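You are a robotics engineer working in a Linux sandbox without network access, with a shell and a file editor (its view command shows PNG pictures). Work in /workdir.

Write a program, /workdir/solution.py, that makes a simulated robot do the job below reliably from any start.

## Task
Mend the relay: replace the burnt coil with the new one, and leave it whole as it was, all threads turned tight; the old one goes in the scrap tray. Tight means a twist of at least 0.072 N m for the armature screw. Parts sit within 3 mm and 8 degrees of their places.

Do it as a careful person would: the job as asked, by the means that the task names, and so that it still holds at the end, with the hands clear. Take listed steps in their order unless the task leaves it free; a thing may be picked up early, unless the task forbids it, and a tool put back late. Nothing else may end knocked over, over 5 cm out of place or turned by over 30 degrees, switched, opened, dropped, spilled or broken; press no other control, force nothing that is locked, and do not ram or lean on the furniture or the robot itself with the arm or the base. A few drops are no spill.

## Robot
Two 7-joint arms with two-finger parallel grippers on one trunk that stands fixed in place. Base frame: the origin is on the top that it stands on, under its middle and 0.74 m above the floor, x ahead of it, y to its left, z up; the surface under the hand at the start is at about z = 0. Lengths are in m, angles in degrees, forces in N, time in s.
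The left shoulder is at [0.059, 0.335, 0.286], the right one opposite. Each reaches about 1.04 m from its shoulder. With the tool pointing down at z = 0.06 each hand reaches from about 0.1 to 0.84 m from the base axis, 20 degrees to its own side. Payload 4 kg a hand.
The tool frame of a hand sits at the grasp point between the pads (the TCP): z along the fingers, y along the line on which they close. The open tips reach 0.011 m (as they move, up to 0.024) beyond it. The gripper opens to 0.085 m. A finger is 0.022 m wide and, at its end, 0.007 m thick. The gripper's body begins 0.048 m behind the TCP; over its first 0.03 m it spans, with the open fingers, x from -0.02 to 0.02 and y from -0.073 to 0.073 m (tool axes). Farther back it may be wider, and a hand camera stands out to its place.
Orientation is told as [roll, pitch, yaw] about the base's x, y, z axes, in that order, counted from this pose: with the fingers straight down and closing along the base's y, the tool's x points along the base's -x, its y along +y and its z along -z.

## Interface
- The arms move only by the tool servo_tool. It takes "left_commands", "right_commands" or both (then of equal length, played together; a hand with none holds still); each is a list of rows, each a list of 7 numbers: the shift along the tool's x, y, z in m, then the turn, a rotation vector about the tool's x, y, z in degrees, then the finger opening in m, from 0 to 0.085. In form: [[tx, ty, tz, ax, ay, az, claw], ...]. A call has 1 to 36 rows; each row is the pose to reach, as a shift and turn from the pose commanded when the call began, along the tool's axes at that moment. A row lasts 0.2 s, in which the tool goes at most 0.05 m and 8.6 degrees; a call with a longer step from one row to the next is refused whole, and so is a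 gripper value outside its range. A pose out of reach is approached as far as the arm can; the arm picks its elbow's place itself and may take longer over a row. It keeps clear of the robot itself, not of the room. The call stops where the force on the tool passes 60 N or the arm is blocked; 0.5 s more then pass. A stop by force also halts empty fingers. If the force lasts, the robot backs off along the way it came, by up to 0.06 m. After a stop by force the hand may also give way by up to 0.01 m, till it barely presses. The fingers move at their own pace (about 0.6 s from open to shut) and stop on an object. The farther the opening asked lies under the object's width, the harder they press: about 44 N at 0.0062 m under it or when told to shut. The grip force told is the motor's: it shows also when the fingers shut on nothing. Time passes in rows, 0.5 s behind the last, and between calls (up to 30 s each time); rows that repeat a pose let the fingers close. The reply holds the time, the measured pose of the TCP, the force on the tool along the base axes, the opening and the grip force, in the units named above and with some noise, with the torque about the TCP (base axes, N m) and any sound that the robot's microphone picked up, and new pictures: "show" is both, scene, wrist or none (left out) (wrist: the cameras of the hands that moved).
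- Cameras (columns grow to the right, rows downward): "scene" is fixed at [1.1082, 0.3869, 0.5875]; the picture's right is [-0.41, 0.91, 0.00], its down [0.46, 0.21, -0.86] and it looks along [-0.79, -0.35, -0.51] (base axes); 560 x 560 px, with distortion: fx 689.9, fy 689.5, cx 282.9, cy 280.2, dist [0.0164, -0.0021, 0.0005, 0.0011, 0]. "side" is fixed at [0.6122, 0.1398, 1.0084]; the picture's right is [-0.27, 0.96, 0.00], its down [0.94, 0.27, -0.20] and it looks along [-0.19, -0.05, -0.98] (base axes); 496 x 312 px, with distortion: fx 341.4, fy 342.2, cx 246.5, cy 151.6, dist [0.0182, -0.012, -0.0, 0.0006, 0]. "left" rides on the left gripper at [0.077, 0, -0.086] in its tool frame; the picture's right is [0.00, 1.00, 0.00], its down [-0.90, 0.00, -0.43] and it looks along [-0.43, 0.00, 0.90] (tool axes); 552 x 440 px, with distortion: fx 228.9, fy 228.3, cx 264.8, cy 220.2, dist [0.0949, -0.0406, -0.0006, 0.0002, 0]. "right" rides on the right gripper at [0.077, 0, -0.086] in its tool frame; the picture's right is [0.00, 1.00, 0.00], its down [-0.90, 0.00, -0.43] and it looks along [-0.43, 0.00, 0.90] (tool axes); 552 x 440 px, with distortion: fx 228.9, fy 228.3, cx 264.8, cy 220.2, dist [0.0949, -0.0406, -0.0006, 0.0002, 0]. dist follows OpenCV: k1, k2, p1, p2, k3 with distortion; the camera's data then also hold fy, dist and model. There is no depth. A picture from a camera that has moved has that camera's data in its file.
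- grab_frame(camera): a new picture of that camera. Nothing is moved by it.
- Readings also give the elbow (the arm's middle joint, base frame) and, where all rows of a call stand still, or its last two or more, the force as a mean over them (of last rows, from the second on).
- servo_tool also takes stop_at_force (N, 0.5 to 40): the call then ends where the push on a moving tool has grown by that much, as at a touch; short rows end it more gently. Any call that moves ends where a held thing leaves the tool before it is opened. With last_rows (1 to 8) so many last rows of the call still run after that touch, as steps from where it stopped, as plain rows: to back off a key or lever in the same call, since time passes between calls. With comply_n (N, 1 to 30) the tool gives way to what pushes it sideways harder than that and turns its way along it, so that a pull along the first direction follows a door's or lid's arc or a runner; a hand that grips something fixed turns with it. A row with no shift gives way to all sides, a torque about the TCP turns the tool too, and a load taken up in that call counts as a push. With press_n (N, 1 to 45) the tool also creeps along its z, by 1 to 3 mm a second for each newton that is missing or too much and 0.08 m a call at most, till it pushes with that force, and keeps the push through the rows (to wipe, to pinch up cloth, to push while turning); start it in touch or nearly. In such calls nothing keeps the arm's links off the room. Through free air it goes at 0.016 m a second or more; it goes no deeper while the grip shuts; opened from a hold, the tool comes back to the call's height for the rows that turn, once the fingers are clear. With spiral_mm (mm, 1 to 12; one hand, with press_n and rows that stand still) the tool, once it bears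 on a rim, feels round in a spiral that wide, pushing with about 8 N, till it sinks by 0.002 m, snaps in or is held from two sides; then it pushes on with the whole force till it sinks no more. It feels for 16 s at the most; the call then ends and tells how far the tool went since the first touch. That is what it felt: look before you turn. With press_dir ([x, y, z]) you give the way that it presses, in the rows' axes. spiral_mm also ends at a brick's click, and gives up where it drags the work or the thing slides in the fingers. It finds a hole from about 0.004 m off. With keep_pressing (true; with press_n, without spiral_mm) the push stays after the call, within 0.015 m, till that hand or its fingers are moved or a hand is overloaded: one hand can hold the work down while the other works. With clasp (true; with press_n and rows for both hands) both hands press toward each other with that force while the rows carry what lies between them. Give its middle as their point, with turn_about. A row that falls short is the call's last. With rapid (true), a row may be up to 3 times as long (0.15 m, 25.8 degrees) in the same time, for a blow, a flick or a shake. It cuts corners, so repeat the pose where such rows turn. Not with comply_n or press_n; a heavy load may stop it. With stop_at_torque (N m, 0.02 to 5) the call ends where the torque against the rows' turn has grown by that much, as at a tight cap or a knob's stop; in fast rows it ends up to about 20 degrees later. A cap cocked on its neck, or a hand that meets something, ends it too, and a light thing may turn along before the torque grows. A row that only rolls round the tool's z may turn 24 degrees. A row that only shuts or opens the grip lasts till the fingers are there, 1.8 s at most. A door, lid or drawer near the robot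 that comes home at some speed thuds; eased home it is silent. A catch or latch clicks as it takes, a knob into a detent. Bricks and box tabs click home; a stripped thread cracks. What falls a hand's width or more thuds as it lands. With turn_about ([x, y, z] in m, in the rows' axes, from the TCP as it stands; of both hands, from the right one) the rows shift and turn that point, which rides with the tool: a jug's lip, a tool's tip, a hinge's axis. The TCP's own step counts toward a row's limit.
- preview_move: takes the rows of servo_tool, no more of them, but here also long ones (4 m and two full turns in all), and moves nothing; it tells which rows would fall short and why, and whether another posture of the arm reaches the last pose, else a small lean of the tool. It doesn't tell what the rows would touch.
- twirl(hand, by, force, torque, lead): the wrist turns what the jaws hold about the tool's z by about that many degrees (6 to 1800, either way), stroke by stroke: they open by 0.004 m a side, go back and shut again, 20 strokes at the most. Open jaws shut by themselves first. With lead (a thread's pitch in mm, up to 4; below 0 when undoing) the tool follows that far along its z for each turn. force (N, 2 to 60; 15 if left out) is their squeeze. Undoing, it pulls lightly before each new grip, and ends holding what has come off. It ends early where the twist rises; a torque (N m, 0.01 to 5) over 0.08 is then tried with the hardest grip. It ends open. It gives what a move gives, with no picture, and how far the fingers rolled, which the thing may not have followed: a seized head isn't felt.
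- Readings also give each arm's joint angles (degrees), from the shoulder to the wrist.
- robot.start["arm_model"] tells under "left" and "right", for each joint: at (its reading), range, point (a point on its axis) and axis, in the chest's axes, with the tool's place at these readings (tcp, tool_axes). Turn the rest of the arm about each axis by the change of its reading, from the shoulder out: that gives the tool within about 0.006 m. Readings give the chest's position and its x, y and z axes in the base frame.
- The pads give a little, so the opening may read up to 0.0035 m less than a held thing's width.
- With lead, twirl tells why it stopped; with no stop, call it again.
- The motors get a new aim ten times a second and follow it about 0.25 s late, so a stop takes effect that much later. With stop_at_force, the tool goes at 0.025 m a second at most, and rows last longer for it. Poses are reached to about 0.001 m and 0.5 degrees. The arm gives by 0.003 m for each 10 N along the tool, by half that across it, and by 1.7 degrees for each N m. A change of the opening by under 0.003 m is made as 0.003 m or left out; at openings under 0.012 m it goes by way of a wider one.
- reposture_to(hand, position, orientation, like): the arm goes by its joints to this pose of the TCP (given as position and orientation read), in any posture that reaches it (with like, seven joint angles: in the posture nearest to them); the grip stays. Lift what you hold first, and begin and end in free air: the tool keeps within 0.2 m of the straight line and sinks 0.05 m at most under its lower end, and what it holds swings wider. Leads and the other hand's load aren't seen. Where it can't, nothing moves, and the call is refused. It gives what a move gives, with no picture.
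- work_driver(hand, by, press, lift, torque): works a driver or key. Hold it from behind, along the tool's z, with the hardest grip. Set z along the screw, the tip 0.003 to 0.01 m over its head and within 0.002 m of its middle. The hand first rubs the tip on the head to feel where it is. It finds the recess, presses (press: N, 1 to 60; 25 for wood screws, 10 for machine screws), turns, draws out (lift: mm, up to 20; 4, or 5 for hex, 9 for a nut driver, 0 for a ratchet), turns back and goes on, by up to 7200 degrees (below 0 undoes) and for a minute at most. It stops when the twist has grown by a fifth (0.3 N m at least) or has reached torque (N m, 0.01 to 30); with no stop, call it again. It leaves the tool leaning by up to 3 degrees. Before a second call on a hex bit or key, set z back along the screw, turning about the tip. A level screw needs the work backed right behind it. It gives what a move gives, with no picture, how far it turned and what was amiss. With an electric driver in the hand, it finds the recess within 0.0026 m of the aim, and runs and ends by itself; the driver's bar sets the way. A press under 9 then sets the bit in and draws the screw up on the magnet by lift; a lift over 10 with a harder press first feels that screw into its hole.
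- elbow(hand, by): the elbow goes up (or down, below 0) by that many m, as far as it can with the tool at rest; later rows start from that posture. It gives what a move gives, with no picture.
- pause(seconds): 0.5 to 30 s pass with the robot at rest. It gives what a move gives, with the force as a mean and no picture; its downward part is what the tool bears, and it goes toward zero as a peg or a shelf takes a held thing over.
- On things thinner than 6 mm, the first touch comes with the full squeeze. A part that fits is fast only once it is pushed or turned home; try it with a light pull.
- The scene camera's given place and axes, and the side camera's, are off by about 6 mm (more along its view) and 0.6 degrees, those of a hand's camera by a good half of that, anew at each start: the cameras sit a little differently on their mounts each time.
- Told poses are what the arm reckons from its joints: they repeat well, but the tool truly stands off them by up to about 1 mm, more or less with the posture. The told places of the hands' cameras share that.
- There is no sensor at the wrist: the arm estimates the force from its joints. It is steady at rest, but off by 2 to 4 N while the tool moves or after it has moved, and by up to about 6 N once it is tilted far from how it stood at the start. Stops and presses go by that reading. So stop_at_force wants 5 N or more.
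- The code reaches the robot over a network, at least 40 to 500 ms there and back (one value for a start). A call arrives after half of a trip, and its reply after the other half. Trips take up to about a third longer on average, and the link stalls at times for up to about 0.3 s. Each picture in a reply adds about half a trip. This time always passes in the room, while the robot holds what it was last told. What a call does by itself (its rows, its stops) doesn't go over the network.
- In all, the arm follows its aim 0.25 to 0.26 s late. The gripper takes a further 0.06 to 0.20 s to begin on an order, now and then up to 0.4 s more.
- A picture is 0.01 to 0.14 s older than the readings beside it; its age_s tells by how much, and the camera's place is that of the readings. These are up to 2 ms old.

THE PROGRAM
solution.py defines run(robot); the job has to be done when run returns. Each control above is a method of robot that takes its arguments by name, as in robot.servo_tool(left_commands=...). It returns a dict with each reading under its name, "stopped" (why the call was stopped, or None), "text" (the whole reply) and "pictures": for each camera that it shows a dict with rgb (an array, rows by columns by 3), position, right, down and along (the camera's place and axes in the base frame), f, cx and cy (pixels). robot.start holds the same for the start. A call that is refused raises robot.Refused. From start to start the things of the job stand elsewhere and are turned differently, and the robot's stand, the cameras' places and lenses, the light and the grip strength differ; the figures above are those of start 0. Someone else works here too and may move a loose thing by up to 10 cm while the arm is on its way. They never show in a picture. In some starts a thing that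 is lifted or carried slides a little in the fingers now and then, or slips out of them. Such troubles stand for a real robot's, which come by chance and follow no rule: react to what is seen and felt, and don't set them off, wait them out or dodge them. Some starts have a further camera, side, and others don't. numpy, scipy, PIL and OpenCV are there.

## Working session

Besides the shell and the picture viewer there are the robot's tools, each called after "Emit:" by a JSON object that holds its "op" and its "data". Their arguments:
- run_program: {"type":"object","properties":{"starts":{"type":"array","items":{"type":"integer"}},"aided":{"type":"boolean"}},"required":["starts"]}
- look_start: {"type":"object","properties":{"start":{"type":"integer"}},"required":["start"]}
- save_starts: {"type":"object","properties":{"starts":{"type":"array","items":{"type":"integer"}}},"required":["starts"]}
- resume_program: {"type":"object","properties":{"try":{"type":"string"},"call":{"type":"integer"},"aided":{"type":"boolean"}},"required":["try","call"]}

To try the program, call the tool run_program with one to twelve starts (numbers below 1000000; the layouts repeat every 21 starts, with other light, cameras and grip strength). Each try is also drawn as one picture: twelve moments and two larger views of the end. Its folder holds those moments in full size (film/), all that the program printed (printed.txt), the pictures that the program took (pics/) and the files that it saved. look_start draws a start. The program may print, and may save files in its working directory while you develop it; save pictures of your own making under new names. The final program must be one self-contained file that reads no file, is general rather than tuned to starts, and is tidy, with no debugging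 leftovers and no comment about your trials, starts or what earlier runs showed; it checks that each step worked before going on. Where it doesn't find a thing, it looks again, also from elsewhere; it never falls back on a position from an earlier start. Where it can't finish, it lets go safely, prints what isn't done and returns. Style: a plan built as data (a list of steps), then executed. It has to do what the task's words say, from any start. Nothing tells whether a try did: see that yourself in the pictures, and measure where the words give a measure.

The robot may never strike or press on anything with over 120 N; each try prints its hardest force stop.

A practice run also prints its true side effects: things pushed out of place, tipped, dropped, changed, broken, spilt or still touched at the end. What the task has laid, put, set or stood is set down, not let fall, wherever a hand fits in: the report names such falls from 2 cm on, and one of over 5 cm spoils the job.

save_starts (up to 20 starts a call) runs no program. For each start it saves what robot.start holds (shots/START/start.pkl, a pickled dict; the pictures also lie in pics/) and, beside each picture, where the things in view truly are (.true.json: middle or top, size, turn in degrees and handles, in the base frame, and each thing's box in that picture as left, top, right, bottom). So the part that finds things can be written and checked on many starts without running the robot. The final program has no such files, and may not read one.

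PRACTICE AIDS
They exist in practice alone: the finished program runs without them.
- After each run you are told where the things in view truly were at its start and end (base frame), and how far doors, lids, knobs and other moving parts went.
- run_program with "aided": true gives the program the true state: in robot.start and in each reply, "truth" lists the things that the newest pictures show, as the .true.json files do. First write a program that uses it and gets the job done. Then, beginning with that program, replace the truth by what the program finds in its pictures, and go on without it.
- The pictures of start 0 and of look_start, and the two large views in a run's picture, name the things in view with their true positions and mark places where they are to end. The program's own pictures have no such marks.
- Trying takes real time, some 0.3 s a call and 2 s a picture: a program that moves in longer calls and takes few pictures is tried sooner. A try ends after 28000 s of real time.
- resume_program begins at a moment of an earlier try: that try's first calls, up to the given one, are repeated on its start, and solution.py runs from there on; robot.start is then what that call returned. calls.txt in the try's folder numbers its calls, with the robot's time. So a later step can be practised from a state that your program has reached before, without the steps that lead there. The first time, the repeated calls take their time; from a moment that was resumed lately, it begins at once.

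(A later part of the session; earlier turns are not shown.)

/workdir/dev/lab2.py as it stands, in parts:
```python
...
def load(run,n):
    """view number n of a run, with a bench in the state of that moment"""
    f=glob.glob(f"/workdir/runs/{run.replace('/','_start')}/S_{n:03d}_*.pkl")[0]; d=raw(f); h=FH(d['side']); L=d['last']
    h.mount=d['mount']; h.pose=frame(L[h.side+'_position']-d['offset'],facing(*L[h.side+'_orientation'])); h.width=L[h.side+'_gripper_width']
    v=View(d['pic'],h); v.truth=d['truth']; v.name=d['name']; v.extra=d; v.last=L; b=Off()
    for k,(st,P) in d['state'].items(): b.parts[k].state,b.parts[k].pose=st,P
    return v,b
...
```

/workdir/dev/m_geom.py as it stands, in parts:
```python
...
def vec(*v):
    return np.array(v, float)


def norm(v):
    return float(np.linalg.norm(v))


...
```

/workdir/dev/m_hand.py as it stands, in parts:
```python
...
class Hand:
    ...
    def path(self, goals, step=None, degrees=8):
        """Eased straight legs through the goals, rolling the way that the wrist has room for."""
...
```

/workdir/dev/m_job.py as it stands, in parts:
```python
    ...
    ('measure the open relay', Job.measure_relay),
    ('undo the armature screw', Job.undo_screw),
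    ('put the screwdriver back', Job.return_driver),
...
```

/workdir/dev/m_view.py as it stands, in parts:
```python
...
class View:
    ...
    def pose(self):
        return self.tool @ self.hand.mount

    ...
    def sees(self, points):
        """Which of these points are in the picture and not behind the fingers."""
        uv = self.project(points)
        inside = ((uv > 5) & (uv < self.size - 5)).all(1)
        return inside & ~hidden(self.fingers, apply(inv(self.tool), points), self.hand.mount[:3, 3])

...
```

View /workdir/m.png

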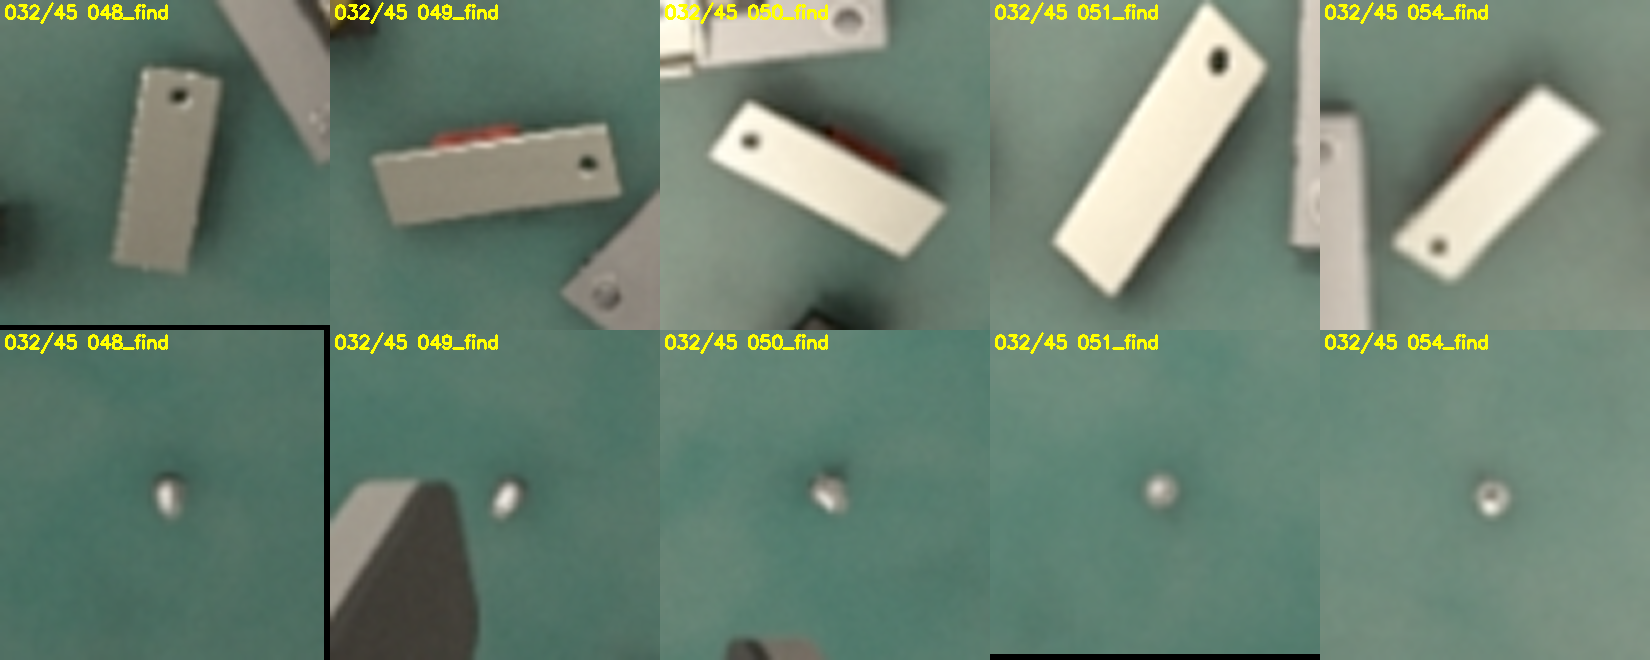

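```bash
cd /workdir && cat > /tmp/t7.py <<'EOF'
from lab2 import *
for r in ('031/60','031/61'):
    out=[]
    for f in sorted(glob.glob(f"/workdir/runs/{r.replace('/','_start')}/S_*.pkl")):
        n=int(os.path.basename(f)[2:5])
        if n<55: continue
        v,b=load(r,n); t=v.truth.get('armature screw')
        if t and t['tilt']>40 and v.sees(vec(*t['centre'])[None])[0]: out.append((round(norm(v.pose[:3,3]-t['centre']),2),n))
    print(r,t,sorted(out)[:12])
EOF
./py /tmp/t7.py
```

```text
031/60 {'name': 'armature screw', 'centre': [0.53, 0.067, 0.082], 'size': [0.009, 0.009, 0.013], 'yaw': 63.0, 'tilt': 53, 'foot_top_z': [0.073, 0.091]} [(0.11, 72), (0.11, 73), (0.11, 74), (0.11, 75), (0.11, 76), (0.11, 80), (0.11, 81), (0.11, 82), (0.11, 83), (0.11, 84), (0.11, 85), (0.11, 86)]
031/61 {'name': 'armature screw', 'centre': [0.41, 0.216, 0.004], 'size': [0.009, 0.009, 0.013], 'yaw': 153.0, 'tilt': 74, 'foot_top_z': [-0.004, 0.012]} [(0.11, 151), (0.11, 162), (0.11, 172), (0.11, 182), (0.11, 193), (0.11, 204), (0.11, 214), (0.12, 145), (0.12, 156), (0.13, 146), (0.13, 157), (0.14, 139)]
```

```bash
cd /workdir && ls && wc -l dev/m_*.py && cat dev/m_geom.py dev/m_hand.py
```

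```text
__pycache__
crop.py
dev
lg
m.png
m1.png
mk
mkx
montage.py
pics
py
runs
shots
solution.py
st
start0
sub.py
t1.py
t10.py
t2.py
t3.py
t4.py
t5.py
t6.py
t7.py
t8.py
t9.py
  383 dev/m_bench.py
  171 dev/m_find.py
  142 dev/m_geom.py
  232 dev/m_hand.py
  530 dev/m_job.py
   53 dev/m_parts.py
  160 dev/m_shape.py
  207 dev/m_view.py
 1878 total
import functools
import itertools
import math

import cv2
import numpy as np
from scipy.spatial.transform import Rotation

DOWN = np.diag([-1.0, 1.0, -1.0])
STILL = np.eye(4)


class Retry(Exception):
    """A step went wrong in a way that another attempt can mend."""


class Slipped(Retry):
    """The held thing is no longer between the fingers."""


class Unscrew(Retry):
    """The work has to be taken up again from undoing the screw."""


class Stuck(Exception):
    """The job cannot go on."""


# ---------------------------------------------------------------- geometry

def vec(*v):
    return np.array(v, float)


def norm(v):
    return float(np.linalg.norm(v))


def rot(*degrees):
    return cv2.Rodrigues(np.radians(vec(*degrees)))[0]


def rotvec(R):
    return np.degrees(Rotation.from_matrix(R[:3, :3]).as_rotvec())


def frame(p=(0, 0, 0), R=np.eye(3)):
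    T = np.eye(4)
    T[:3, :3], T[:3, 3] = R, p
    return T


def shift(x=0, y=0, z=0):
    return frame((x, y, z))


def turn(x=0, y=0, z=0):
    return frame(R=rot(x, y, z))


def inv(T):
    return frame(-T[:3, :3].T @ T[:3, 3], T[:3, :3].T)


def apply(T, points):
    return np.asarray(points, float) @ T[:3, :3].T + T[:3, 3]


def facing(roll=0, pitch=0, yaw=0):
    """Tool axes for an orientation as the robot tells it."""
    return Rotation.from_euler('xyz', [roll, pitch, yaw], degrees=True).as_matrix() @ DOWN


def down(p, yaw=0, pitch=0):
    return frame(p, facing(0, pitch, yaw))


def flat(x, y, z=0, yaw=0):
    return frame((x, y, z), rot(0, 0, yaw))


def at_height(T, z):
    return frame((T[0, 3], T[1, 3], z), T[:3, :3])


def heading(T):
    return math.degrees(math.atan2(T[1, 0], T[0, 0]))


def twist_about_z(R):
    return math.degrees(math.atan2(R[1, 0] - R[0, 1], R[0, 0] + R[1, 1]))


def wrap(angle, period=360):
    return (angle + period / 2) % period - period / 2


class Arm:
    """Kinematics of one arm, to choose elbow-up postures."""

    def __init__(self, start, side):
        model, chest = start['arm_model'][side], vec(*start['chest position'])
        self.sense = 1 if side == 'left' else -1
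        self.rest = vec(*model['at'])
        self.limit = np.array(model['range'], float)
        self.points = np.array(model['point']) + chest
        self.axes = np.array([vec(*a) / norm(a) for a in model['axis']])
        axes = Rotation.from_matrix(np.array(model['tool_axes']).T).as_matrix()
        self.tool = frame(vec(*model['tcp']) + chest, axes)
        self.shoulder = self.points[1]

    def forward(self, joints):
        T, points, axes = np.eye(4), [], []
        for p, a, change in zip(self.points, self.axes, joints - self.rest):
            points.append(apply(T, p))
            axes.append(T[:3, :3] @ a)
            R = rot(*(a * change))
            T = T @ frame(p - R @ p, R)
        return T @ self.tool, np.array(points), np.array(axes)

    def posture(self, goal):
        """Joint angles for a tool pose, the elbow as high as the limits allow, or None."""
        wrist = goal[:3, 3] - 0.31 * goal[:3, 2] - self.shoulder
        q = vec(-self.sense * math.degrees(math.atan2(wrist[1], wrist[0])), 30, 0, 90, 0, 60, 0)
        q[6] = self.sense * twist_about_z(self.forward(q)[0][:3, :3].T @ goal[:3, :3])
        free = [0, 1, 3, 4, 5, 6]
        for swivel in (0, 15, -15, 30, -30):
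            q[2] = swivel
            for _ in range(40):
                T, points, axes = self.forward(q)
                error = np.r_[goal[:3, 3] - T[:3, 3], 0.3 * np.radians(rotvec(goal[:3, :3] @ T[:3, :3].T))]
                if norm(error) < 1e-4:
                    break
                J = np.vstack([np.cross(axes, T[:3, 3] - points).T, 0.3 * axes.T])[:, free]
                step = np.degrees(J.T @ np.linalg.solve(J @ J.T + 1e-4 * np.eye(6), error))
                q[free] += step * min(1, 17 / np.abs(step).max())
            else:
                return None
            q = wrap(q)
            if (q > self.limit[:, 0] + 4).all() and (q < self.limit[:, 1] - 4).all():
                return q
        return None


# ---------------------------------------------------------------- motion

WIDE = 0.085
SAFE_HEIGHT = 0.18


class Link:
    """The robot's controls and its newest readings."""

    def __init__(self, robot):
        self.robot, self.readings = robot, robot.start

    def call(self, control, **arguments):
        reply = getattr(self.robot, control)(**arguments)
        self.readings = reply
        return reply


class Hand:
    """One arm with its gripper and camera. Poses are given as the left arm reckons them."""

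    def __init__(self, link, side):
        self.link, self.side = link, side
        self.arm = Arm(link.robot.start, side)
        self.offset = np.zeros(3)
        picture = link.robot.start['pictures'][side]
        axes = Rotation.from_matrix(np.array([picture[k] for k in ('right', 'down', 'along')]).T).as_matrix()
        self.mount = inv(self.pose) @ frame(picture['position'], axes)
        self.opening = self.room = WIDE
        self.part = self.held = self.held_width = self.view = None

    def read(self, name):
        return self.link.readings[f'{self.side}_{name}']

    @property
    def pose(self):
        return frame(self.read('position') - self.offset, facing(*self.read('orientation')))

    @property
    def width(self):
        return self.read('gripper_width')

    def reaches(self, goal):
        """Whether the arm can take this pose, with its wrist clear of the other arm's foot."""
        wrist = apply(goal, np.outer((0.1, 0.2, 0.31), (0, 0, -1)))
        gaps = np.linalg.norm(wrist[:, :2] - self.arm.shoulder[:2] * (1, -1), axis=1)
        return gaps.min() > 0.16 and self.arm.posture(goal) is not None

    def cramped(self, goal):
        """Whether the wrist is close to the shoulder at this pose, or the tool points back at it."""
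        away = apply(goal, (0, 0, -0.31)) - self.arm.shoulder
        return norm(away) < 0.31 or goal[:2, 2] @ away[:2] < -0.45 * norm(away[:2])

    def check_hold(self):
        if self.part:
            self.part.pose = self.pose @ self.held
            if self.width < self.held_width - 0.006 or 'left the tool' in (self.link.readings['stopped'] or ''):
                part, self.part = self.part, None
                part.lose()
                raise Slipped(f'the {part.name} slipped from the {self.side} hand')

    def send(self, steps, **options):
        rows = [[float(v) for v in (*D[:3, 3], *rotvec(D), self.opening)] for D in steps]
        reply = self.link.call('servo_tool', **{f'{self.side}_commands': rows}, **options)
        self.check_hold()
        return reply

    def path(self, goals, step=None, degrees=8):
        """Eased straight legs through the goals, rolling the way that the wrist has room for."""
        step = step or (0.025 if self.part else 0.045)
        at, wrist, poses = self.pose, self.read('joint angles')[6], []
        for goal in goals:
            R = at[:3, :3].T @ goal[:3, :3]
            roll = twist_about_z(R)
            swing = rotvec(R @ rot(0, 0, -roll))
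            if abs(wrist + self.arm.sense * roll) > 200:
                roll -= math.copysign(360, roll)
            wrist += self.arm.sense * roll
            way = goal[:3, 3] - at[:3, 3]
            count = math.ceil(1.3 * max(norm(way) / step, math.hypot(norm(swing), roll) / degrees, 0.5))
            for u in np.linspace(0, 1, count + 1)[1:]:
                u -= 0.3 * math.sin(2 * math.pi * u) / (2 * math.pi)
                poses.append(frame(at[:3, 3] + u * way, at[:3, :3] @ rot(*(u * swing)) @ rot(0, 0, u * roll)))
            at = goal
        return poses

    def play(self, poses, show=None, **options):
        base = self.pose
        while poses:
            n = 1
            while n < min(36, len(poses)) and norm(rotvec(inv(base) @ poses[n])) < 170:
                n += 1
            rows, poses = poses[:n], poses[n:]
            if show and not poses:
                options['show'] = show
            reply = self.send([inv(base) @ T for T in rows], **options)
            base = rows[-1]
            if reply['stopped']:
                raise Retry(f'the {self.side} hand was stopped: {reply["stopped"]}')

    def move(self, *goals, step=None, rest=0, **options):
        """Through the goals, and once more to the last one if the hand ends off it."""
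        for way in (goals, goals[-1:]):
            self.play(self.path(way, step) + [goals[-1]] * rest, **options)
            miss = inv(goals[-1]) @ self.pose
            if norm(miss[:3, 3]) < 0.006 and norm(rotvec(miss)) < 3:
                return
        raise Retry(f'the {self.side} hand fell short of its goal')

    def travel(self, goal):
        """Through free air to a pose, ending with the elbow up."""
        joints = self.arm.posture(goal)
        if joints is None:
            raise Retry(f'a pose is out of the {self.side} hand\'s reach')
        twin = wrap(joints * (1, 1, 1, 1, 1, -1, 1) + (0, 0, 0, 0, 180, 0, 180))
        if abs(joints[5]) < 40 and abs(twin[4::2]).max() < 165:
            joints = min(joints, twin, key=lambda q: norm(q - self.read('joint angles')))
        angles = Rotation.from_matrix(goal[:3, :3] @ DOWN).as_euler('xyz', degrees=True)
        try:
            reply = self.link.call('reposture_to', hand=self.side, position=(goal[:3, 3] + self.offset).tolist(),
                                   orientation=angles.tolist(), like=joints.tolist())
        except self.link.robot.Refused:
            self.move(goal)
            return
        self.check_hold()
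        if reply['stopped']:
            raise Retry(f'the {self.side} arm was stopped: {reply["stopped"]}')

    def rise(self, height):
        if self.pose[2, 3] < height - 0.002:
            self.play(self.path([at_height(self.pose, height)]))

    def back_off(self, distance):
        self.play(self.path([self.pose @ shift(z=-distance)], 0.02))

    def go(self, goal):
        """Up, across above everything, and down to a pose."""
        self.rise(SAFE_HEIGHT)
        self.travel(at_height(goal, max(goal[2, 3], SAFE_HEIGHT)))
        if goal[2, 3] < SAFE_HEIGHT:
            self.move(goal)

    def settle(self, goal, point=(0, 0, 0), tolerance=0.0004):
        """Bring a point that rides with the tool to where it is at the goal."""
        for _ in range(3):
            error = apply(goal, point) - apply(self.pose, point)
            if not tolerance < norm(error) < 0.01:
                break
            self.send([frame(self.pose[:3, :3].T @ error * 0.8)] * 3)

    def hop(self, way):
        """A very small shift, made in an arc so that the joints do not stick."""
        axes = self.pose[:3, :3]
        self.send([frame(axes.T @ (way + (0, 0, up / 1000))) for up in (3, 6, 6, 5, 4, 3, 2, 1, 0)])

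    def slide(self, rise, step, **options):
        """Straight up or down."""
        way = self.pose[2, :3] * rise
        count = int(np.clip(math.ceil(abs(rise) / step), 1, 36))
        return self.send([frame(way * (i + 1) / count) for i in range(count)], **options)

    def advance(self, goal):
        """Straight to a pose that is turned as the tool is, unless something is in the way."""
        way = (inv(self.pose) @ goal)[:3, 3]
        count = int(np.clip(math.ceil(norm(way) / 0.004), 1, 36))
        return not self.send([frame(way * (i + 1) / count) for i in range(count)], stop_at_force=8)['stopped']

    def lower(self, goal):
        """Set the held part down where it should touch at the goal; gives how far above that the hand ends."""
        over = shift(z=0.013) @ goal
        if self.pose[2, 3] < goal[2, 3] + 0.02 or self.advance(over):
            self.settle(over, apply(self.held, self.part.middle))
        return self.touch_down(goal[2, 3])

    def touch_down(self, height):
        for _ in range(4):
            before = self.pose[2, 3]
            stopped = self.slide(max(height - 0.012 - before, -0.03), 0.001, stop_at_force=5)['stopped']
            if self.pose[2, 3] < height + 0.002 or stopped and self.pose[2, 3] > before - 0.001:
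                break
        return self.pose[2, 3] - height

    def press(self, force, **options):
        return self.send([STILL] * 5, press_n=force, **options)

    def close(self, width):
        """Shut the fingers on something of this width, or open them again; tells whether it was there."""
        self.room, self.opening = self.opening, 0
        self.send([STILL] * 2)
        gripped = abs(self.width - width) < 0.0045
        if not gripped:
            self.let_go()
        return gripped

    def close_in(self, goal, width):
        """Centre the open fingers on something that must not be jolted, and bring them up to it in small steps."""
        for _ in range(3):
            error = (goal - self.pose)[:3, 3]
            if abs(error @ goal[:3, 1]) < 0.0003:
                break
            self.hop(0.8 * error)
        rows = [[0, 0, 0, 0, 0, 0, width + spare] for spare in (0.0085, 0.0053, 0.0021, -0.0011) for _ in range(2)]
        self.link.call('servo_tool', **{f'{self.side}_commands': rows})

    def take(self, part, held):
        self.part, self.held, self.held_width = part, held, self.width
        part.state = 'held'

    def let_go(self):
        self.opening, self.part = self.room, None
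        self.send([STILL] * 2)

    def look(self, *goals, **options):
        if goals:
            self.move(*goals, rest=2, show='wrist', **options)
        else:
            self.send([STILL] * 2, show='wrist')
        self.view = View(self.link.readings['pictures'][self.side], self)
        return self.view

    def aimed(self, target, distance, axes):
        """The tool pose with these axes whose camera has the target in the middle of its picture."""
        return frame(target - axes @ apply(self.mount, (0, 0, distance)), axes)

    def leaning(self, target, lean=None, roll=0):
        """Tool axes that point down and away from the shoulder; with no roll the camera is on the far side."""
        away = target[:2] - self.arm.shoulder[:2]
        if lean is None:
            lean = np.clip((norm(away) - 0.64) * 190, 0, 45)
        return facing(0, -lean, math.degrees(math.atan2(away[1], away[0]))) @ rot(0, 0, 180 + roll)
```

```bash
cd /workdir && cat dev/m_shape.py dev/m_view.py dev/m_parts.py
```

```text
# ---------------------------------------------------------------- shapes (given in mm, kept in m)

class Box:
    def __init__(self, x, y, z, colour=None):
        self.low, self.high = np.array([x, y, z], float).T / 1000
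        self.colour = colour

    def edges(self, eye, gap):
        """Points on the edges that face the eye, and the edges' directions."""
        points, ways = [], []
        for a, b, c in ((0, 1, 2), (1, 2, 0), (2, 0, 1)):
            count = int((self.high[a] - self.low[a]) / gap + 0.3)
            for i, u in ((-1, self.low[b]), (1, self.high[b])):
                for j, w in ((-1, self.low[c]), (1, self.high[c])):
                    if i * (eye[b] - u) > 0 or j * (eye[c] - w) > 0 or self.colour == 'clear':
                        p = np.zeros((count, 3))
                        p[:, a], p[:, b], p[:, c] = spread(self.low[a], self.high[a], count), u, w
                        points.append(p)
                        ways.append(np.tile(np.eye(3)[a], (count, 1)))
        return np.vstack(points or [np.zeros((0, 3))]), np.vstack(ways or [np.zeros((0, 3))])

    def skin(self, gap):
        ticks = [np.r_[a, spread(a, b, max(1, int((b - a) / gap))), b] for a, b in zip(self.low, self.high)]
        grid = np.stack(np.meshgrid(*ticks), -1).reshape(-1, 3)
        return grid[((grid == self.low) | (grid == self.high)).sum(1) == 1]

    def hides(self, points, eye):
        way = eye - points + 1e-12
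        a, b = (self.low + 2e-5 - points) / way, (self.high - 2e-5 - points) / way
        return np.maximum(np.minimum(a, b).max(1), 0) < np.minimum(np.maximum(a, b).min(1), 1)


class Round:
    """A cylinder or cone along z; rims tells which of its two ends show as a line."""

    def __init__(self, radius, z, colour=None, at=(0, 0), rims=(True, True)):
        self.radius, self.z, self.at = np.ones(2) * radius / 1000, vec(*z) / 1000, vec(*at) / 1000
        self.colour, self.rims = colour, rims
        self.low = vec(*(self.at - self.radius.max()), self.z[0])
        self.high = vec(*(self.at + self.radius.max()), self.z[1])

    def ring(self, radius, z, gap):
        angle = np.linspace(0, 2 * np.pi, max(6, int(2 * np.pi * radius / gap)), endpoint=False)
        out = np.c_[np.cos(angle), np.sin(angle), 0 * angle]
        return vec(*self.at, z) + radius * out, np.cross((0, 0, 1), out)

    def edges(self, eye, gap):
        parts = [self.ring(r, z, gap) for r, z, shown in zip(self.radius, self.z, self.rims) if shown]
        side = eye[:2] - self.at
        slope = (self.radius[1] - self.radius[0]) / (self.z[1] - self.z[0])
        graze = (self.radius[0] + slope * (eye[2] - self.z[0])) / max(norm(side), 1e-9)
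        for sign in (-1, 1) if abs(graze) < 0.9 else ():
            angle = math.atan2(side[1], side[0]) + sign * math.acos(graze)
            a, b = np.c_[self.at + np.outer(self.radius, (math.cos(angle), math.sin(angle))), self.z]
            u = spread(0, 1, int(norm(b - a) / gap + 0.3))
            parts.append((a + np.outer(u, b - a), np.tile((b - a) / norm(b - a), (len(u), 1))))
        return tuple(np.vstack([np.zeros((0, 3))] + [part[i] for part in parts]) for i in (0, 1))

    def skin(self, gap):
        u = spread(0, 1, max(1, int((self.z[1] - self.z[0]) / gap)))
        rings = list(zip(np.interp(u, (0, 1), self.radius), np.interp(u, (0, 1), self.z)))
        rings += [(0.65 * r, z) for r, z in zip(self.radius, self.z)]
        return np.vstack([self.ring(r, z, gap)[0] for r, z in rings])

    def hides(self, points, eye):
        way, q = eye - points + 1e-12, points[:, :2] - self.at
        slope = (self.radius[1] - self.radius[0]) / (self.z[1] - self.z[0])
        r, dr = self.radius[0] - 2e-5 + slope * (points[:, 2] - self.z[0]), slope * way[:, 2]
        u, v = ((z - points[:, 2]) / way[:, 2] for z in self.z + (2e-5, -2e-5))
        first, last = np.maximum(np.minimum(u, v), 0), np.minimum(np.maximum(u, v), 1)
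        a = (way[:, :2] ** 2).sum(1) - dr * dr
        b = (q * way[:, :2]).sum(1) - r * dr
        c = (q * q).sum(1) - r * r
        nearest = np.clip(-b / np.where(abs(a) < 1e-12, 1e-12, a), first, last)
        return (first < last) & np.any([a * t * t + 2 * b * t + c < 0 for t in (first, nearest, last)], 0)


def spread(low, high, count):
    return low + (high - low) * (np.arange(count) + 1) / (count + 1)


def hidden(solids, points, eye):
    return np.any([np.zeros(len(points), bool)] + [s.hides(points, eye) for s in solids if s.colour != 'clear'], 0)


def fingers(width):
    """What of the gripper may be in its camera's way."""
    half, tip = 500 * width, 22 - 14 * (width / 0.085) ** 2
    solids = [Box((-40, 30), (-45, 45), (-80, -50))]
    for s in (-1, 1):
        solids.append(Box((-12, 12), sorted((s * (half - 0.3), s * (half + 10))), (tip - 40, tip + 1)))
        solids.append(Box((-21, 21), sorted((s * (half + 1), s * 75)), (-70, tip - 33)))
    return solids


def hand_points(width):
    """Points all over the gripper, its camera and the wrist."""
    boxes = fingers(width)[1:] + [Box((-35, 35), (-42, 42), (-130, -75)), Box((58, 96), (-22, 22), (-108, -70))]
    corners = [corner for box in boxes for corner in itertools.product(*zip(box.low, box.high))]
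    return np.vstack([corners, Round(48, (-300, -130)).skin(0.03), *(box.skin(0.015) for box in boxes)])


def grid(span, step, axes=np.eye(3)[:2]):
    ticks = np.arange(-round(span / step), round(span / step) + 1) * step
    return np.stack(np.meshgrid(*[ticks] * len(axes)), -1).reshape(-1, len(axes)) @ axes


class Part:
    """A thing's shape, and what is known of its pose in the base frame.

    solids show in pictures and unseen ones only take up room. mark is the colour, middle and size
    of the patch that gives it away, period the turn after which it looks the same, faint the
    strength of its edges, sure the likeness that counts as seeing it, and rests its poses on a
    level top, the proper one first. Its state is lost, loose (found as it happens to lie), parked
    (upright on the bare table), held or fitted (in the relay).
    """

    def __init__(self, name, solids, unseen=(), mark=None, period=360, faint=1.0, sure=0.42, rests=(STILL,)):
        self.name, self.solids, self.unseen = name, solids, unseen
        self.period, self.faint, self.sure, self.rests = period, faint, sure, rests
        self.colour, self.mark, self.patch = (mark[0], vec(*mark[1]) / 1000, mark[2] / 1000) if mark else (None,) * 3
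        bulk = [*solids, *unseen]
        self.low, self.high = np.min([s.low for s in bulk], 0), np.max([s.high for s in bulk], 0)
        self.middle = (self.low + self.high) / 2
        self.points = np.vstack([s.skin(0.009) for s in bulk])
        self.clear, self.paint = solids[0].colour == 'clear', {}
        for s in solids:
            if s.colour and not self.clear:
                skin = s.skin(0.12 * norm(s.high - s.low))
                self.paint[s.colour] = np.vstack([self.paint.get(s.colour, skin[:0]), skin])
        self.pose = None
        self.state = 'lost'

    @property
    def centre(self):
        return apply(self.pose, self.middle)

    def lose(self):
        self.state = 'lost'


class Relief:
    """The heights of some parts on the table, grown sideways by a margin."""

    def __init__(self, parts, top, margin):
        heights = np.full((400, 400), top, np.float32)
        for part in parts:
            points = apply(part.pose, part.points)
            np.maximum.at(heights, self.cells(points), points[:, 2])
        self.heights = cv2.dilate(heights, cv2.getStructuringElement(cv2.MORPH_ELLIPSE, [2 * round(margin / 0.004) + 1] * 2))

    @staticmethod
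    def cells(points):
        return tuple(np.clip((points[:, :2] + (0.3, 0.7)) / 0.004, 0, 399).astype(int).T)

    def sunk(self, points):
        """How deep the deepest of these points lies under the relief."""
        return (self.heights[self.cells(points)] - points[:, 2]).max()


# ---------------------------------------------------------------- pictures

class View:
    """A picture of a hand's camera."""

    def __init__(self, picture, hand):
        self.hand, self.tool, self.fingers = hand, hand.pose, fingers(hand.width)
        self.rgb = picture['rgb'].astype(np.float32)
        self.soft = np.sqrt(self.rgb + 4)
        self.size = vec(*self.rgb.shape[1::-1])
        self.focal = vec(picture['f'], picture.get('fy', picture['f']))
        self.middle = vec(picture['cx'], picture['cy'])
        self.distortion = vec(*picture.get('dist', [0] * 5))

    @property
    def pose(self):
        return self.tool @ self.hand.mount

    def pixels(self, points):
        """Where points given in the camera's axes show."""
        depth = np.maximum(points[..., 2], 1e-3)
        x, y = points[..., 0] / depth, points[..., 1] / depth
        r = np.minimum(x * x + y * y, 2.5)
        k1, k2, p1, p2, k3 = self.distortion
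        gain = 1 + r * (k1 + r * (k2 + r * k3))
        return np.stack([x * gain + 2 * p1 * x * y + p2 * (r + 2 * x * x),
                         y * gain + p1 * (r + 2 * y * y) + 2 * p2 * x * y], -1) * self.focal + self.middle

    def project(self, points):
        return self.pixels(apply(inv(self.pose), points))

    def apart(self, point, other):
        """How far apart two points show: sideways, and up or down."""
        ray = point - self.pose[:3, 3]
        across = np.cross(ray, (0, 0, 1))
        return abs(np.array([axis / norm(axis) for axis in (across, np.cross(ray, across))]) @ (other - point))

    def rays(self, pixels):
        matrix = np.array([[self.focal[0], 0, self.middle[0]], [0, self.focal[1], self.middle[1]], [0, 0, 1]])
        q = cv2.undistortPoints(np.array(pixels, float).reshape(-1, 1, 2), matrix, self.distortion)[:, 0]
        return np.c_[q, np.ones(len(q))]

    def on_level(self, pixels, height):
        """Where the rays of these pixels meet a level plane."""
        rays = self.rays(pixels) @ self.pose[:3, :3].T
        return self.pose[:3, 3] + rays * (height - self.pose[2, 3]) / np.minimum(rays[:, 2:], -1e-3)

    def sees(self, points):
        """Which of these points are in the picture and not behind the fingers."""
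        uv = self.project(points)
        inside = ((uv > 5) & (uv < self.size - 5)).all(1)
        return inside & ~hidden(self.fingers, apply(inv(self.tool), points), self.hand.mount[:3, 3])

    def visible(self, solids, pose, points, others):
        shown = self.sees(apply(pose, points))
        for blockers, place in [(solids, pose), *others]:
            to_local = inv(place)
            shown &= ~hidden(blockers, apply(to_local @ pose, points), apply(to_local, self.pose[:3, 3]))
        return shown

    def outline(self, solids, pose, spacing, others=()):
        """Visible edge points of a shape, so many pixels apart, and the edges' normals in the picture."""
        eye = apply(inv(pose), self.pose[:3, 3])
        parts = [s.edges(eye, spacing * max(norm(eye), 0.1) / self.focal[0]) for s in solids]
        points, ways = (np.vstack([part[i] for part in parts]) for i in (0, 1))
        along = self.project(apply(pose, points + 1e-3 * ways)) - self.project(apply(pose, points))
        length = np.linalg.norm(along, axis=1)
        keep = length > 0.3e-3 * self.focal[0] / max(norm(eye), 0.2)
        if others is not None:
            keep &= self.visible(solids, pose, points, others)
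        return points[keep], along[keep, ::-1] * (1, -1) / length[keep, None]

    def nearest_edges(self, pixels, normals, reach):
        """Offset along each normal to the likeliest edge, and that edge's strength."""
        steps = np.arange(-reach - 1.5, reach + 1.51, 0.5)
        across = normals[:, None, None] * steps[:, None, None]
        along = (normals[:, ::-1] * (1, -1))[:, None, None] * vec(-1.5, 0, 1.5)[:, None]
        profile = sample(self.soft, pixels[:, None, None] + across + along, cv2.INTER_CUBIC).mean(2)
        slope = np.linalg.norm(profile[:, 3:] - profile[:, :-3], axis=2)
        steps = (steps[3:] + steps[:-3]) / 2
        peaks = slope[:, 1:-1] * ((slope[:, 1:-1] >= slope[:, :-2]) & (slope[:, 1:-1] > slope[:, 2:]))
        best = np.argmax(np.sqrt(peaks) * np.exp(-0.25 * (steps[1:-1] / (0.6 * reach)) ** 2), 1)
        rows = np.arange(len(best))
        a, b, c = (slope[rows, best + i] for i in range(3))
        return steps[best + 1] + np.clip(0.25 * (a - c) / np.minimum(a - 2 * b + c, -1e-6), -0.5, 0.5), peaks[rows, best]

    def open(self):
        """1 where the picture shows the room, 0 on the fingers and along the border."""
        columns, rows = (np.arange(2, n, 4) for n in self.size)
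        pixels = np.stack(np.meshgrid(columns, rows), -1).reshape(-1, 2)
        free = self.sees(apply(self.pose, self.rays(pixels))).reshape(len(rows), -1)
        return cv2.resize(free.astype(np.float32), self.rgb.shape[1::-1])

    def tints(self):
        """For each colour, how well each pixel has it, from 0 to 1."""
        r, g, b = cv2.split(cv2.GaussianBlur(self.rgb, None, 0.7) + 2)
        warm, golden, light = (r - g) / (r + g), (g - b) / (g + b), r + g + b
        light /= np.median(light[self.open > 0.5])
        grey = ramp(warm, -0.1, -0.05) * ramp(warm, 0.16, 0.1) * ramp(golden, 0.3, 0.2)
        maps = {'red': ramp(warm, 0.13, 0.21) * ramp(golden, 0.3, 0.2),
                'yellow': ramp(golden, 0.17, 0.3) * ramp(warm, -0.05, 0.02) * ramp(warm, 0.26, 0.19),
                'brown': ramp(warm, 0.06, 0.11) * ramp(warm, 0.32, 0.26) * ramp(light, 1.3, 0.9),
                'dark': np.maximum(grey * ramp(light, 1.3, 0.9), ramp(light, 0.5, 0.35)),
                'pale': grey * ramp(light, 1.0, 1.3),
                'green': cv2.erode(ramp(warm, -0.005, -0.03) * self.open, np.ones((13, 13))),
                'white': grey * ramp(light, 1.4, 1.6)}
        return {colour: tint * self.open for colour, tint in maps.items()}

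    def slopes(self):
        """For each of eight directions, how strong an edge runs across it near each pixel."""
        soft = cv2.GaussianBlur(self.soft, None, 0.8)
        dx, dy = (cv2.Sobel(soft, -1, i, 1 - i, scale=0.2) for i in (1, 0))
        maps = [np.linalg.norm(dx * math.cos(a) + dy * math.sin(a), axis=2) for a in np.arange(8) * np.pi / 8]
        maps = [np.maximum(maps[i] - 1.5 * maps[i - 4], 0) * self.open for i in range(8)]
        return np.array([cv2.GaussianBlur(cv2.dilate(m, np.ones((3, 3))), None, 0.7) for m in maps])

    def lines(self):
        """The same for edges that are faint but long and straight, with the picture's grain taken off."""
        x, y = np.meshgrid(*[np.arange(-9, 10)] * 2)
        maps = []
        for a in np.arange(8) * np.pi / 8:
            across, along = x * math.cos(a) + y * math.sin(a), y * math.cos(a) - x * math.sin(a)
            kernel = across * np.exp(-0.5 * (across / 1.1) ** 2 - 0.5 * (along / 4) ** 2)
            maps.append(np.linalg.norm(cv2.filter2D(self.soft, -1, 2 * kernel / abs(kernel).sum()), axis=2))
        maps = np.array([cv2.dilate(m, np.ones((3, 3))) for m in maps])
        return np.maximum(maps - 1.2 * np.median(maps[:, self.tints['green'] > 0.5]) - 0.5 * np.roll(maps, 4, 0), 0)

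    def clutter(self, points):
        """The share of these points that shows something other than bare table."""
        cells = self.cells(points, np.zeros((1, 3)))
        return np.maximum(ramp(self.slopes.max(0)[cells], 0.5, 1.0), self.tints['white'][cells]).mean()

    def blobs(self, colour):
        """Middle and area of each patch of a colour."""
        _, _, stats, middles = cv2.connectedComponentsWithStats((self.tints[colour] > 0.5).astype(np.uint8))
        return [(m, area) for m, area in zip(middles[1:], stats[1:, cv2.CC_STAT_AREA]) if area > 12]

    def cells(self, points, shifts):
        uv = np.clip(self.project(points + shifts[:, None]), 0, self.size - 1).round().astype(int)
        return uv[..., 1], uv[..., 0]

    def likeness(self, part, pose, shifts=np.zeros((1, 3)), others=()):
        """How much the picture looks like the part at this pose, from 0 to 1, for each of the shifts."""
        others = [(part.unseen, pose), *others]
        points, normals = self.outline(part.solids, pose, 5, others)
        direction = np.round(np.arctan2(normals[:, 1], normals[:, 0]) * 8 / np.pi).astype(int) % 8
        cells = self.cells(apply(pose, points), shifts)
        strength = np.tanh((self.lines if part.clear else self.slopes)[(direction, *cells)] / part.faint)
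        scores = [strength.sum(1) / (len(points) + 8)]
        if part.clear:
            weights = 1 + (apply(pose, points)[:, 2] > apply(pose, part.points)[:, 2].max() - 0.002)
            counted = weights * self.tints['green'][cells]
            return (counted * strength).sum(1) / (0.5 * counted.sum(1) + 0.5 * weights.sum() + 12)
        for colour, skin in part.paint.items():
            skin = skin[self.visible(part.solids, pose, skin, others)]
            if len(skin) > 3:
                scores.append(self.tints[colour][self.cells(apply(pose, skin), shifts)].mean(1))
        return scores[0] * (0.2 + 0.8 * np.mean(scores[1:], 0) if scores[1:] else 1)


def ramp(x, zero, one):
    return np.clip((x - zero) / (one - zero), 0, 1)


def sample(image, pixels, method=cv2.INTER_LINEAR):
    rows = pixels.astype(np.float32).reshape(len(pixels), -1, 2)
    found = cv2.remap(image, rows, None, method, borderMode=cv2.BORDER_REPLICATE)
    return found.reshape(*pixels.shape[:-1], -1)


def nudge(x):
    return frame(x[:3], rot(*x[3:6]))


def fit_edges(sightings, freedom, reaches=(4, 3, 2, 1.5, 1.5), faint=1.0):
    """Parameters, a priori zero within freedom, that put shapes' edges on those in the pictures.

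    A sighting is (view, solids, place, others): place(x) gives the shape's pose for the
    parameters x, and others are the (solids, pose) that may stand in front of it.
    """
    freedom = vec(*freedom)
    x, free = 0 * freedom, np.flatnonzero(freedom)
    for reach in reaches:
        rows = [np.zeros((0, len(free) + 2))]
        for view, solids, place, others in sightings:
            points, normals = view.outline(solids, place(x), 4, others)
            if len(points):
                pixels = view.project(apply(place(x), points))
                moved = [view.project(apply(place(x + 1e-3 * freedom * (np.arange(len(x)) == i)), points))
                         for i in free]
                slopes = ((np.array(moved) - pixels) * normals).sum(2) * 1e3
                rows.append(np.column_stack([*view.nearest_edges(pixels, normals, reach), *slopes]))
        rows = np.vstack(rows)
        offset, strength, J = rows[:, 0], rows[:, 1], rows[:, 2:]
        step = np.zeros(len(free))
        for _ in range(6):
            weight = np.minimum(strength / faint, 1) / (1 + ((offset - J @ step) / (0.3 * reach)) ** 2) ** 2
            step = np.linalg.solve(J.T @ (weight[:, None] * J) + np.eye(len(free)),
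                                   J.T @ (weight * offset) - x[free] / freedom[free])
        x[free] += step * freedom[free]
    return x


# ---------------------------------------------------------------- the parts (mm)

NO_RIMS = (False, False)
PADS = [box for s in (-1, 1) for box in (Box((9.8, 9.8), sorted((s * 44.65, s * 50)), (-28.4, 8.5)),
                                         Box((-9.6, -9.6), (s * 42, s * 42), (-28.4, 8.5)),
                                         Box((-9.6, 9.8), (s * 42, s * 42), (8.5, 8.5)))]
BASE = [Box((-80, 80), (-55.1, 55.1), (6.8, 6.8), 'pale'), Box((-47, 47), (-31.2, 31.2), (6.8, 25.7), 'dark'),
        Box((-40.3, 40.3), (-24.5, 24.5), (25.7, 30.7))]
TOP = [Box((-33.9, 37), (-11.1, 11.1), (80, 80)), Box((-4.6, 20.4), (-11, 11), (80, 90), 'red')]
INSIDE = [Round(17, (32, 74), at=(6, 0)), Box((-35, -15), (-13, 13), (30, 77)), Box((30, 37), (-10, 10), (30, 76))]
BLADE = [Round((3, 1.2), (-6, 0), 'dark', rims=(False, True)), Round(3, (-15.4, -6), 'dark', rims=NO_RIMS),
         Round(2.8, (-101, -15.4), rims=(False, True))]
HANDLE = [Round((13.3, 11), (-106, -101.5), 'red', rims=(False, True)),
          Round((12.7, 13.3), (-127, -106), 'red', rims=(True, False)),
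          Round((16.5, 12.7), (-160, -127), 'dark', rims=NO_RIMS),
          Round(16.5, (-187.7, -160), 'dark', rims=(True, False)),
          Round((13, 16.5), (-202, -187.7), 'red', rims=(True, False))]
ARMATURE = [Box((-41, 29), (-11.1, 11.1), (2.9, 2.9), 'pale'), Box((-12.6, 12), (-11.2, 11.2), (2.9, 12.6), 'red'),
            Box((12, 28.9), (4.75, 9.25), (3, 3)), Box((12, 28.9), (-9.25, -4.75), (3, 3))]
STRIP = [Box((-41, 29), (-11, 11), (0, 2))]
COVER = [Box((-43.7, 43.7), (-27.5, 27.5), (0, 70.5), 'clear')]
TABS = [Box((-14, 14), (-14, 14), (0, 7))]
TRAY = [box for s in (-1, 1) for box in (Box((-65.5, 65.5), sorted((s * 46, s * 50.8)), (0, 29.2), 'red'),
                                         Box(sorted((s * 60.7, s * 65.5)), (-50.8, 50.8), (0, 29.2), 'red'))]


SEATS = {'cover': shift(z=0.025), 'armature': shift(0.008, 0, 0.077),
         'burnt coil': shift(0.006, 0, 0.032), 'new coil': shift(0.006, 0, 0.032)}


END_FOR_END = shift(z=0.054) @ turn(x=180)


def coil_shape(colour):
    return [Box((-17.8, 17.8), (-17.8, 17.8), (7.8, 12.3), 'dark'), Round(16.2, (14, 40.2), colour),
            Round(17.8, (40.2, 41.8), 'dark'), Round(4.6, (7.78, 41.82))]


def make_parts():
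    driver_rests = (shift(z=0.0115) @ turn(y=93.3) @ shift(z=0.102),)
    coil_rests = (STILL, shift(z=0.0178) @ turn(y=90), shift(z=0.0418) @ turn(y=180))
    armature_rests = (STILL, shift(z=0.0112) @ turn(x=90), shift(z=0.0112) @ turn(x=-90))
    cover_rests = (STILL, shift(z=0.0437) @ turn(y=90), shift(z=0.0275) @ turn(x=90))
    parts = [Part('relay', BASE + TOP, INSIDE, ('red', (8, 0, 88), 28)),
             Part('cover', COVER, period=180, faint=0.15, sure=0.5, rests=cover_rests),
             Part('armature', ARMATURE, STRIP, ('red', (0, 0, 9), 24), sure=0.55, rests=armature_rests),
             Part('burnt coil', coil_shape('brown'), TABS, ('brown', (0, 0, 26), 26), 90, rests=coil_rests),
             Part('new coil', coil_shape('yellow'), TABS, ('yellow', (0, 0, 26), 26), 90, rests=coil_rests),
             Part('driver', BLADE + HANDLE, (), ('red', (0, 0, -114), 26), rests=driver_rests),
             Part('tray', TRAY, (), ('red', (0, 0, 15), 115), 180)]
    return {part.name: part for part in parts}
```

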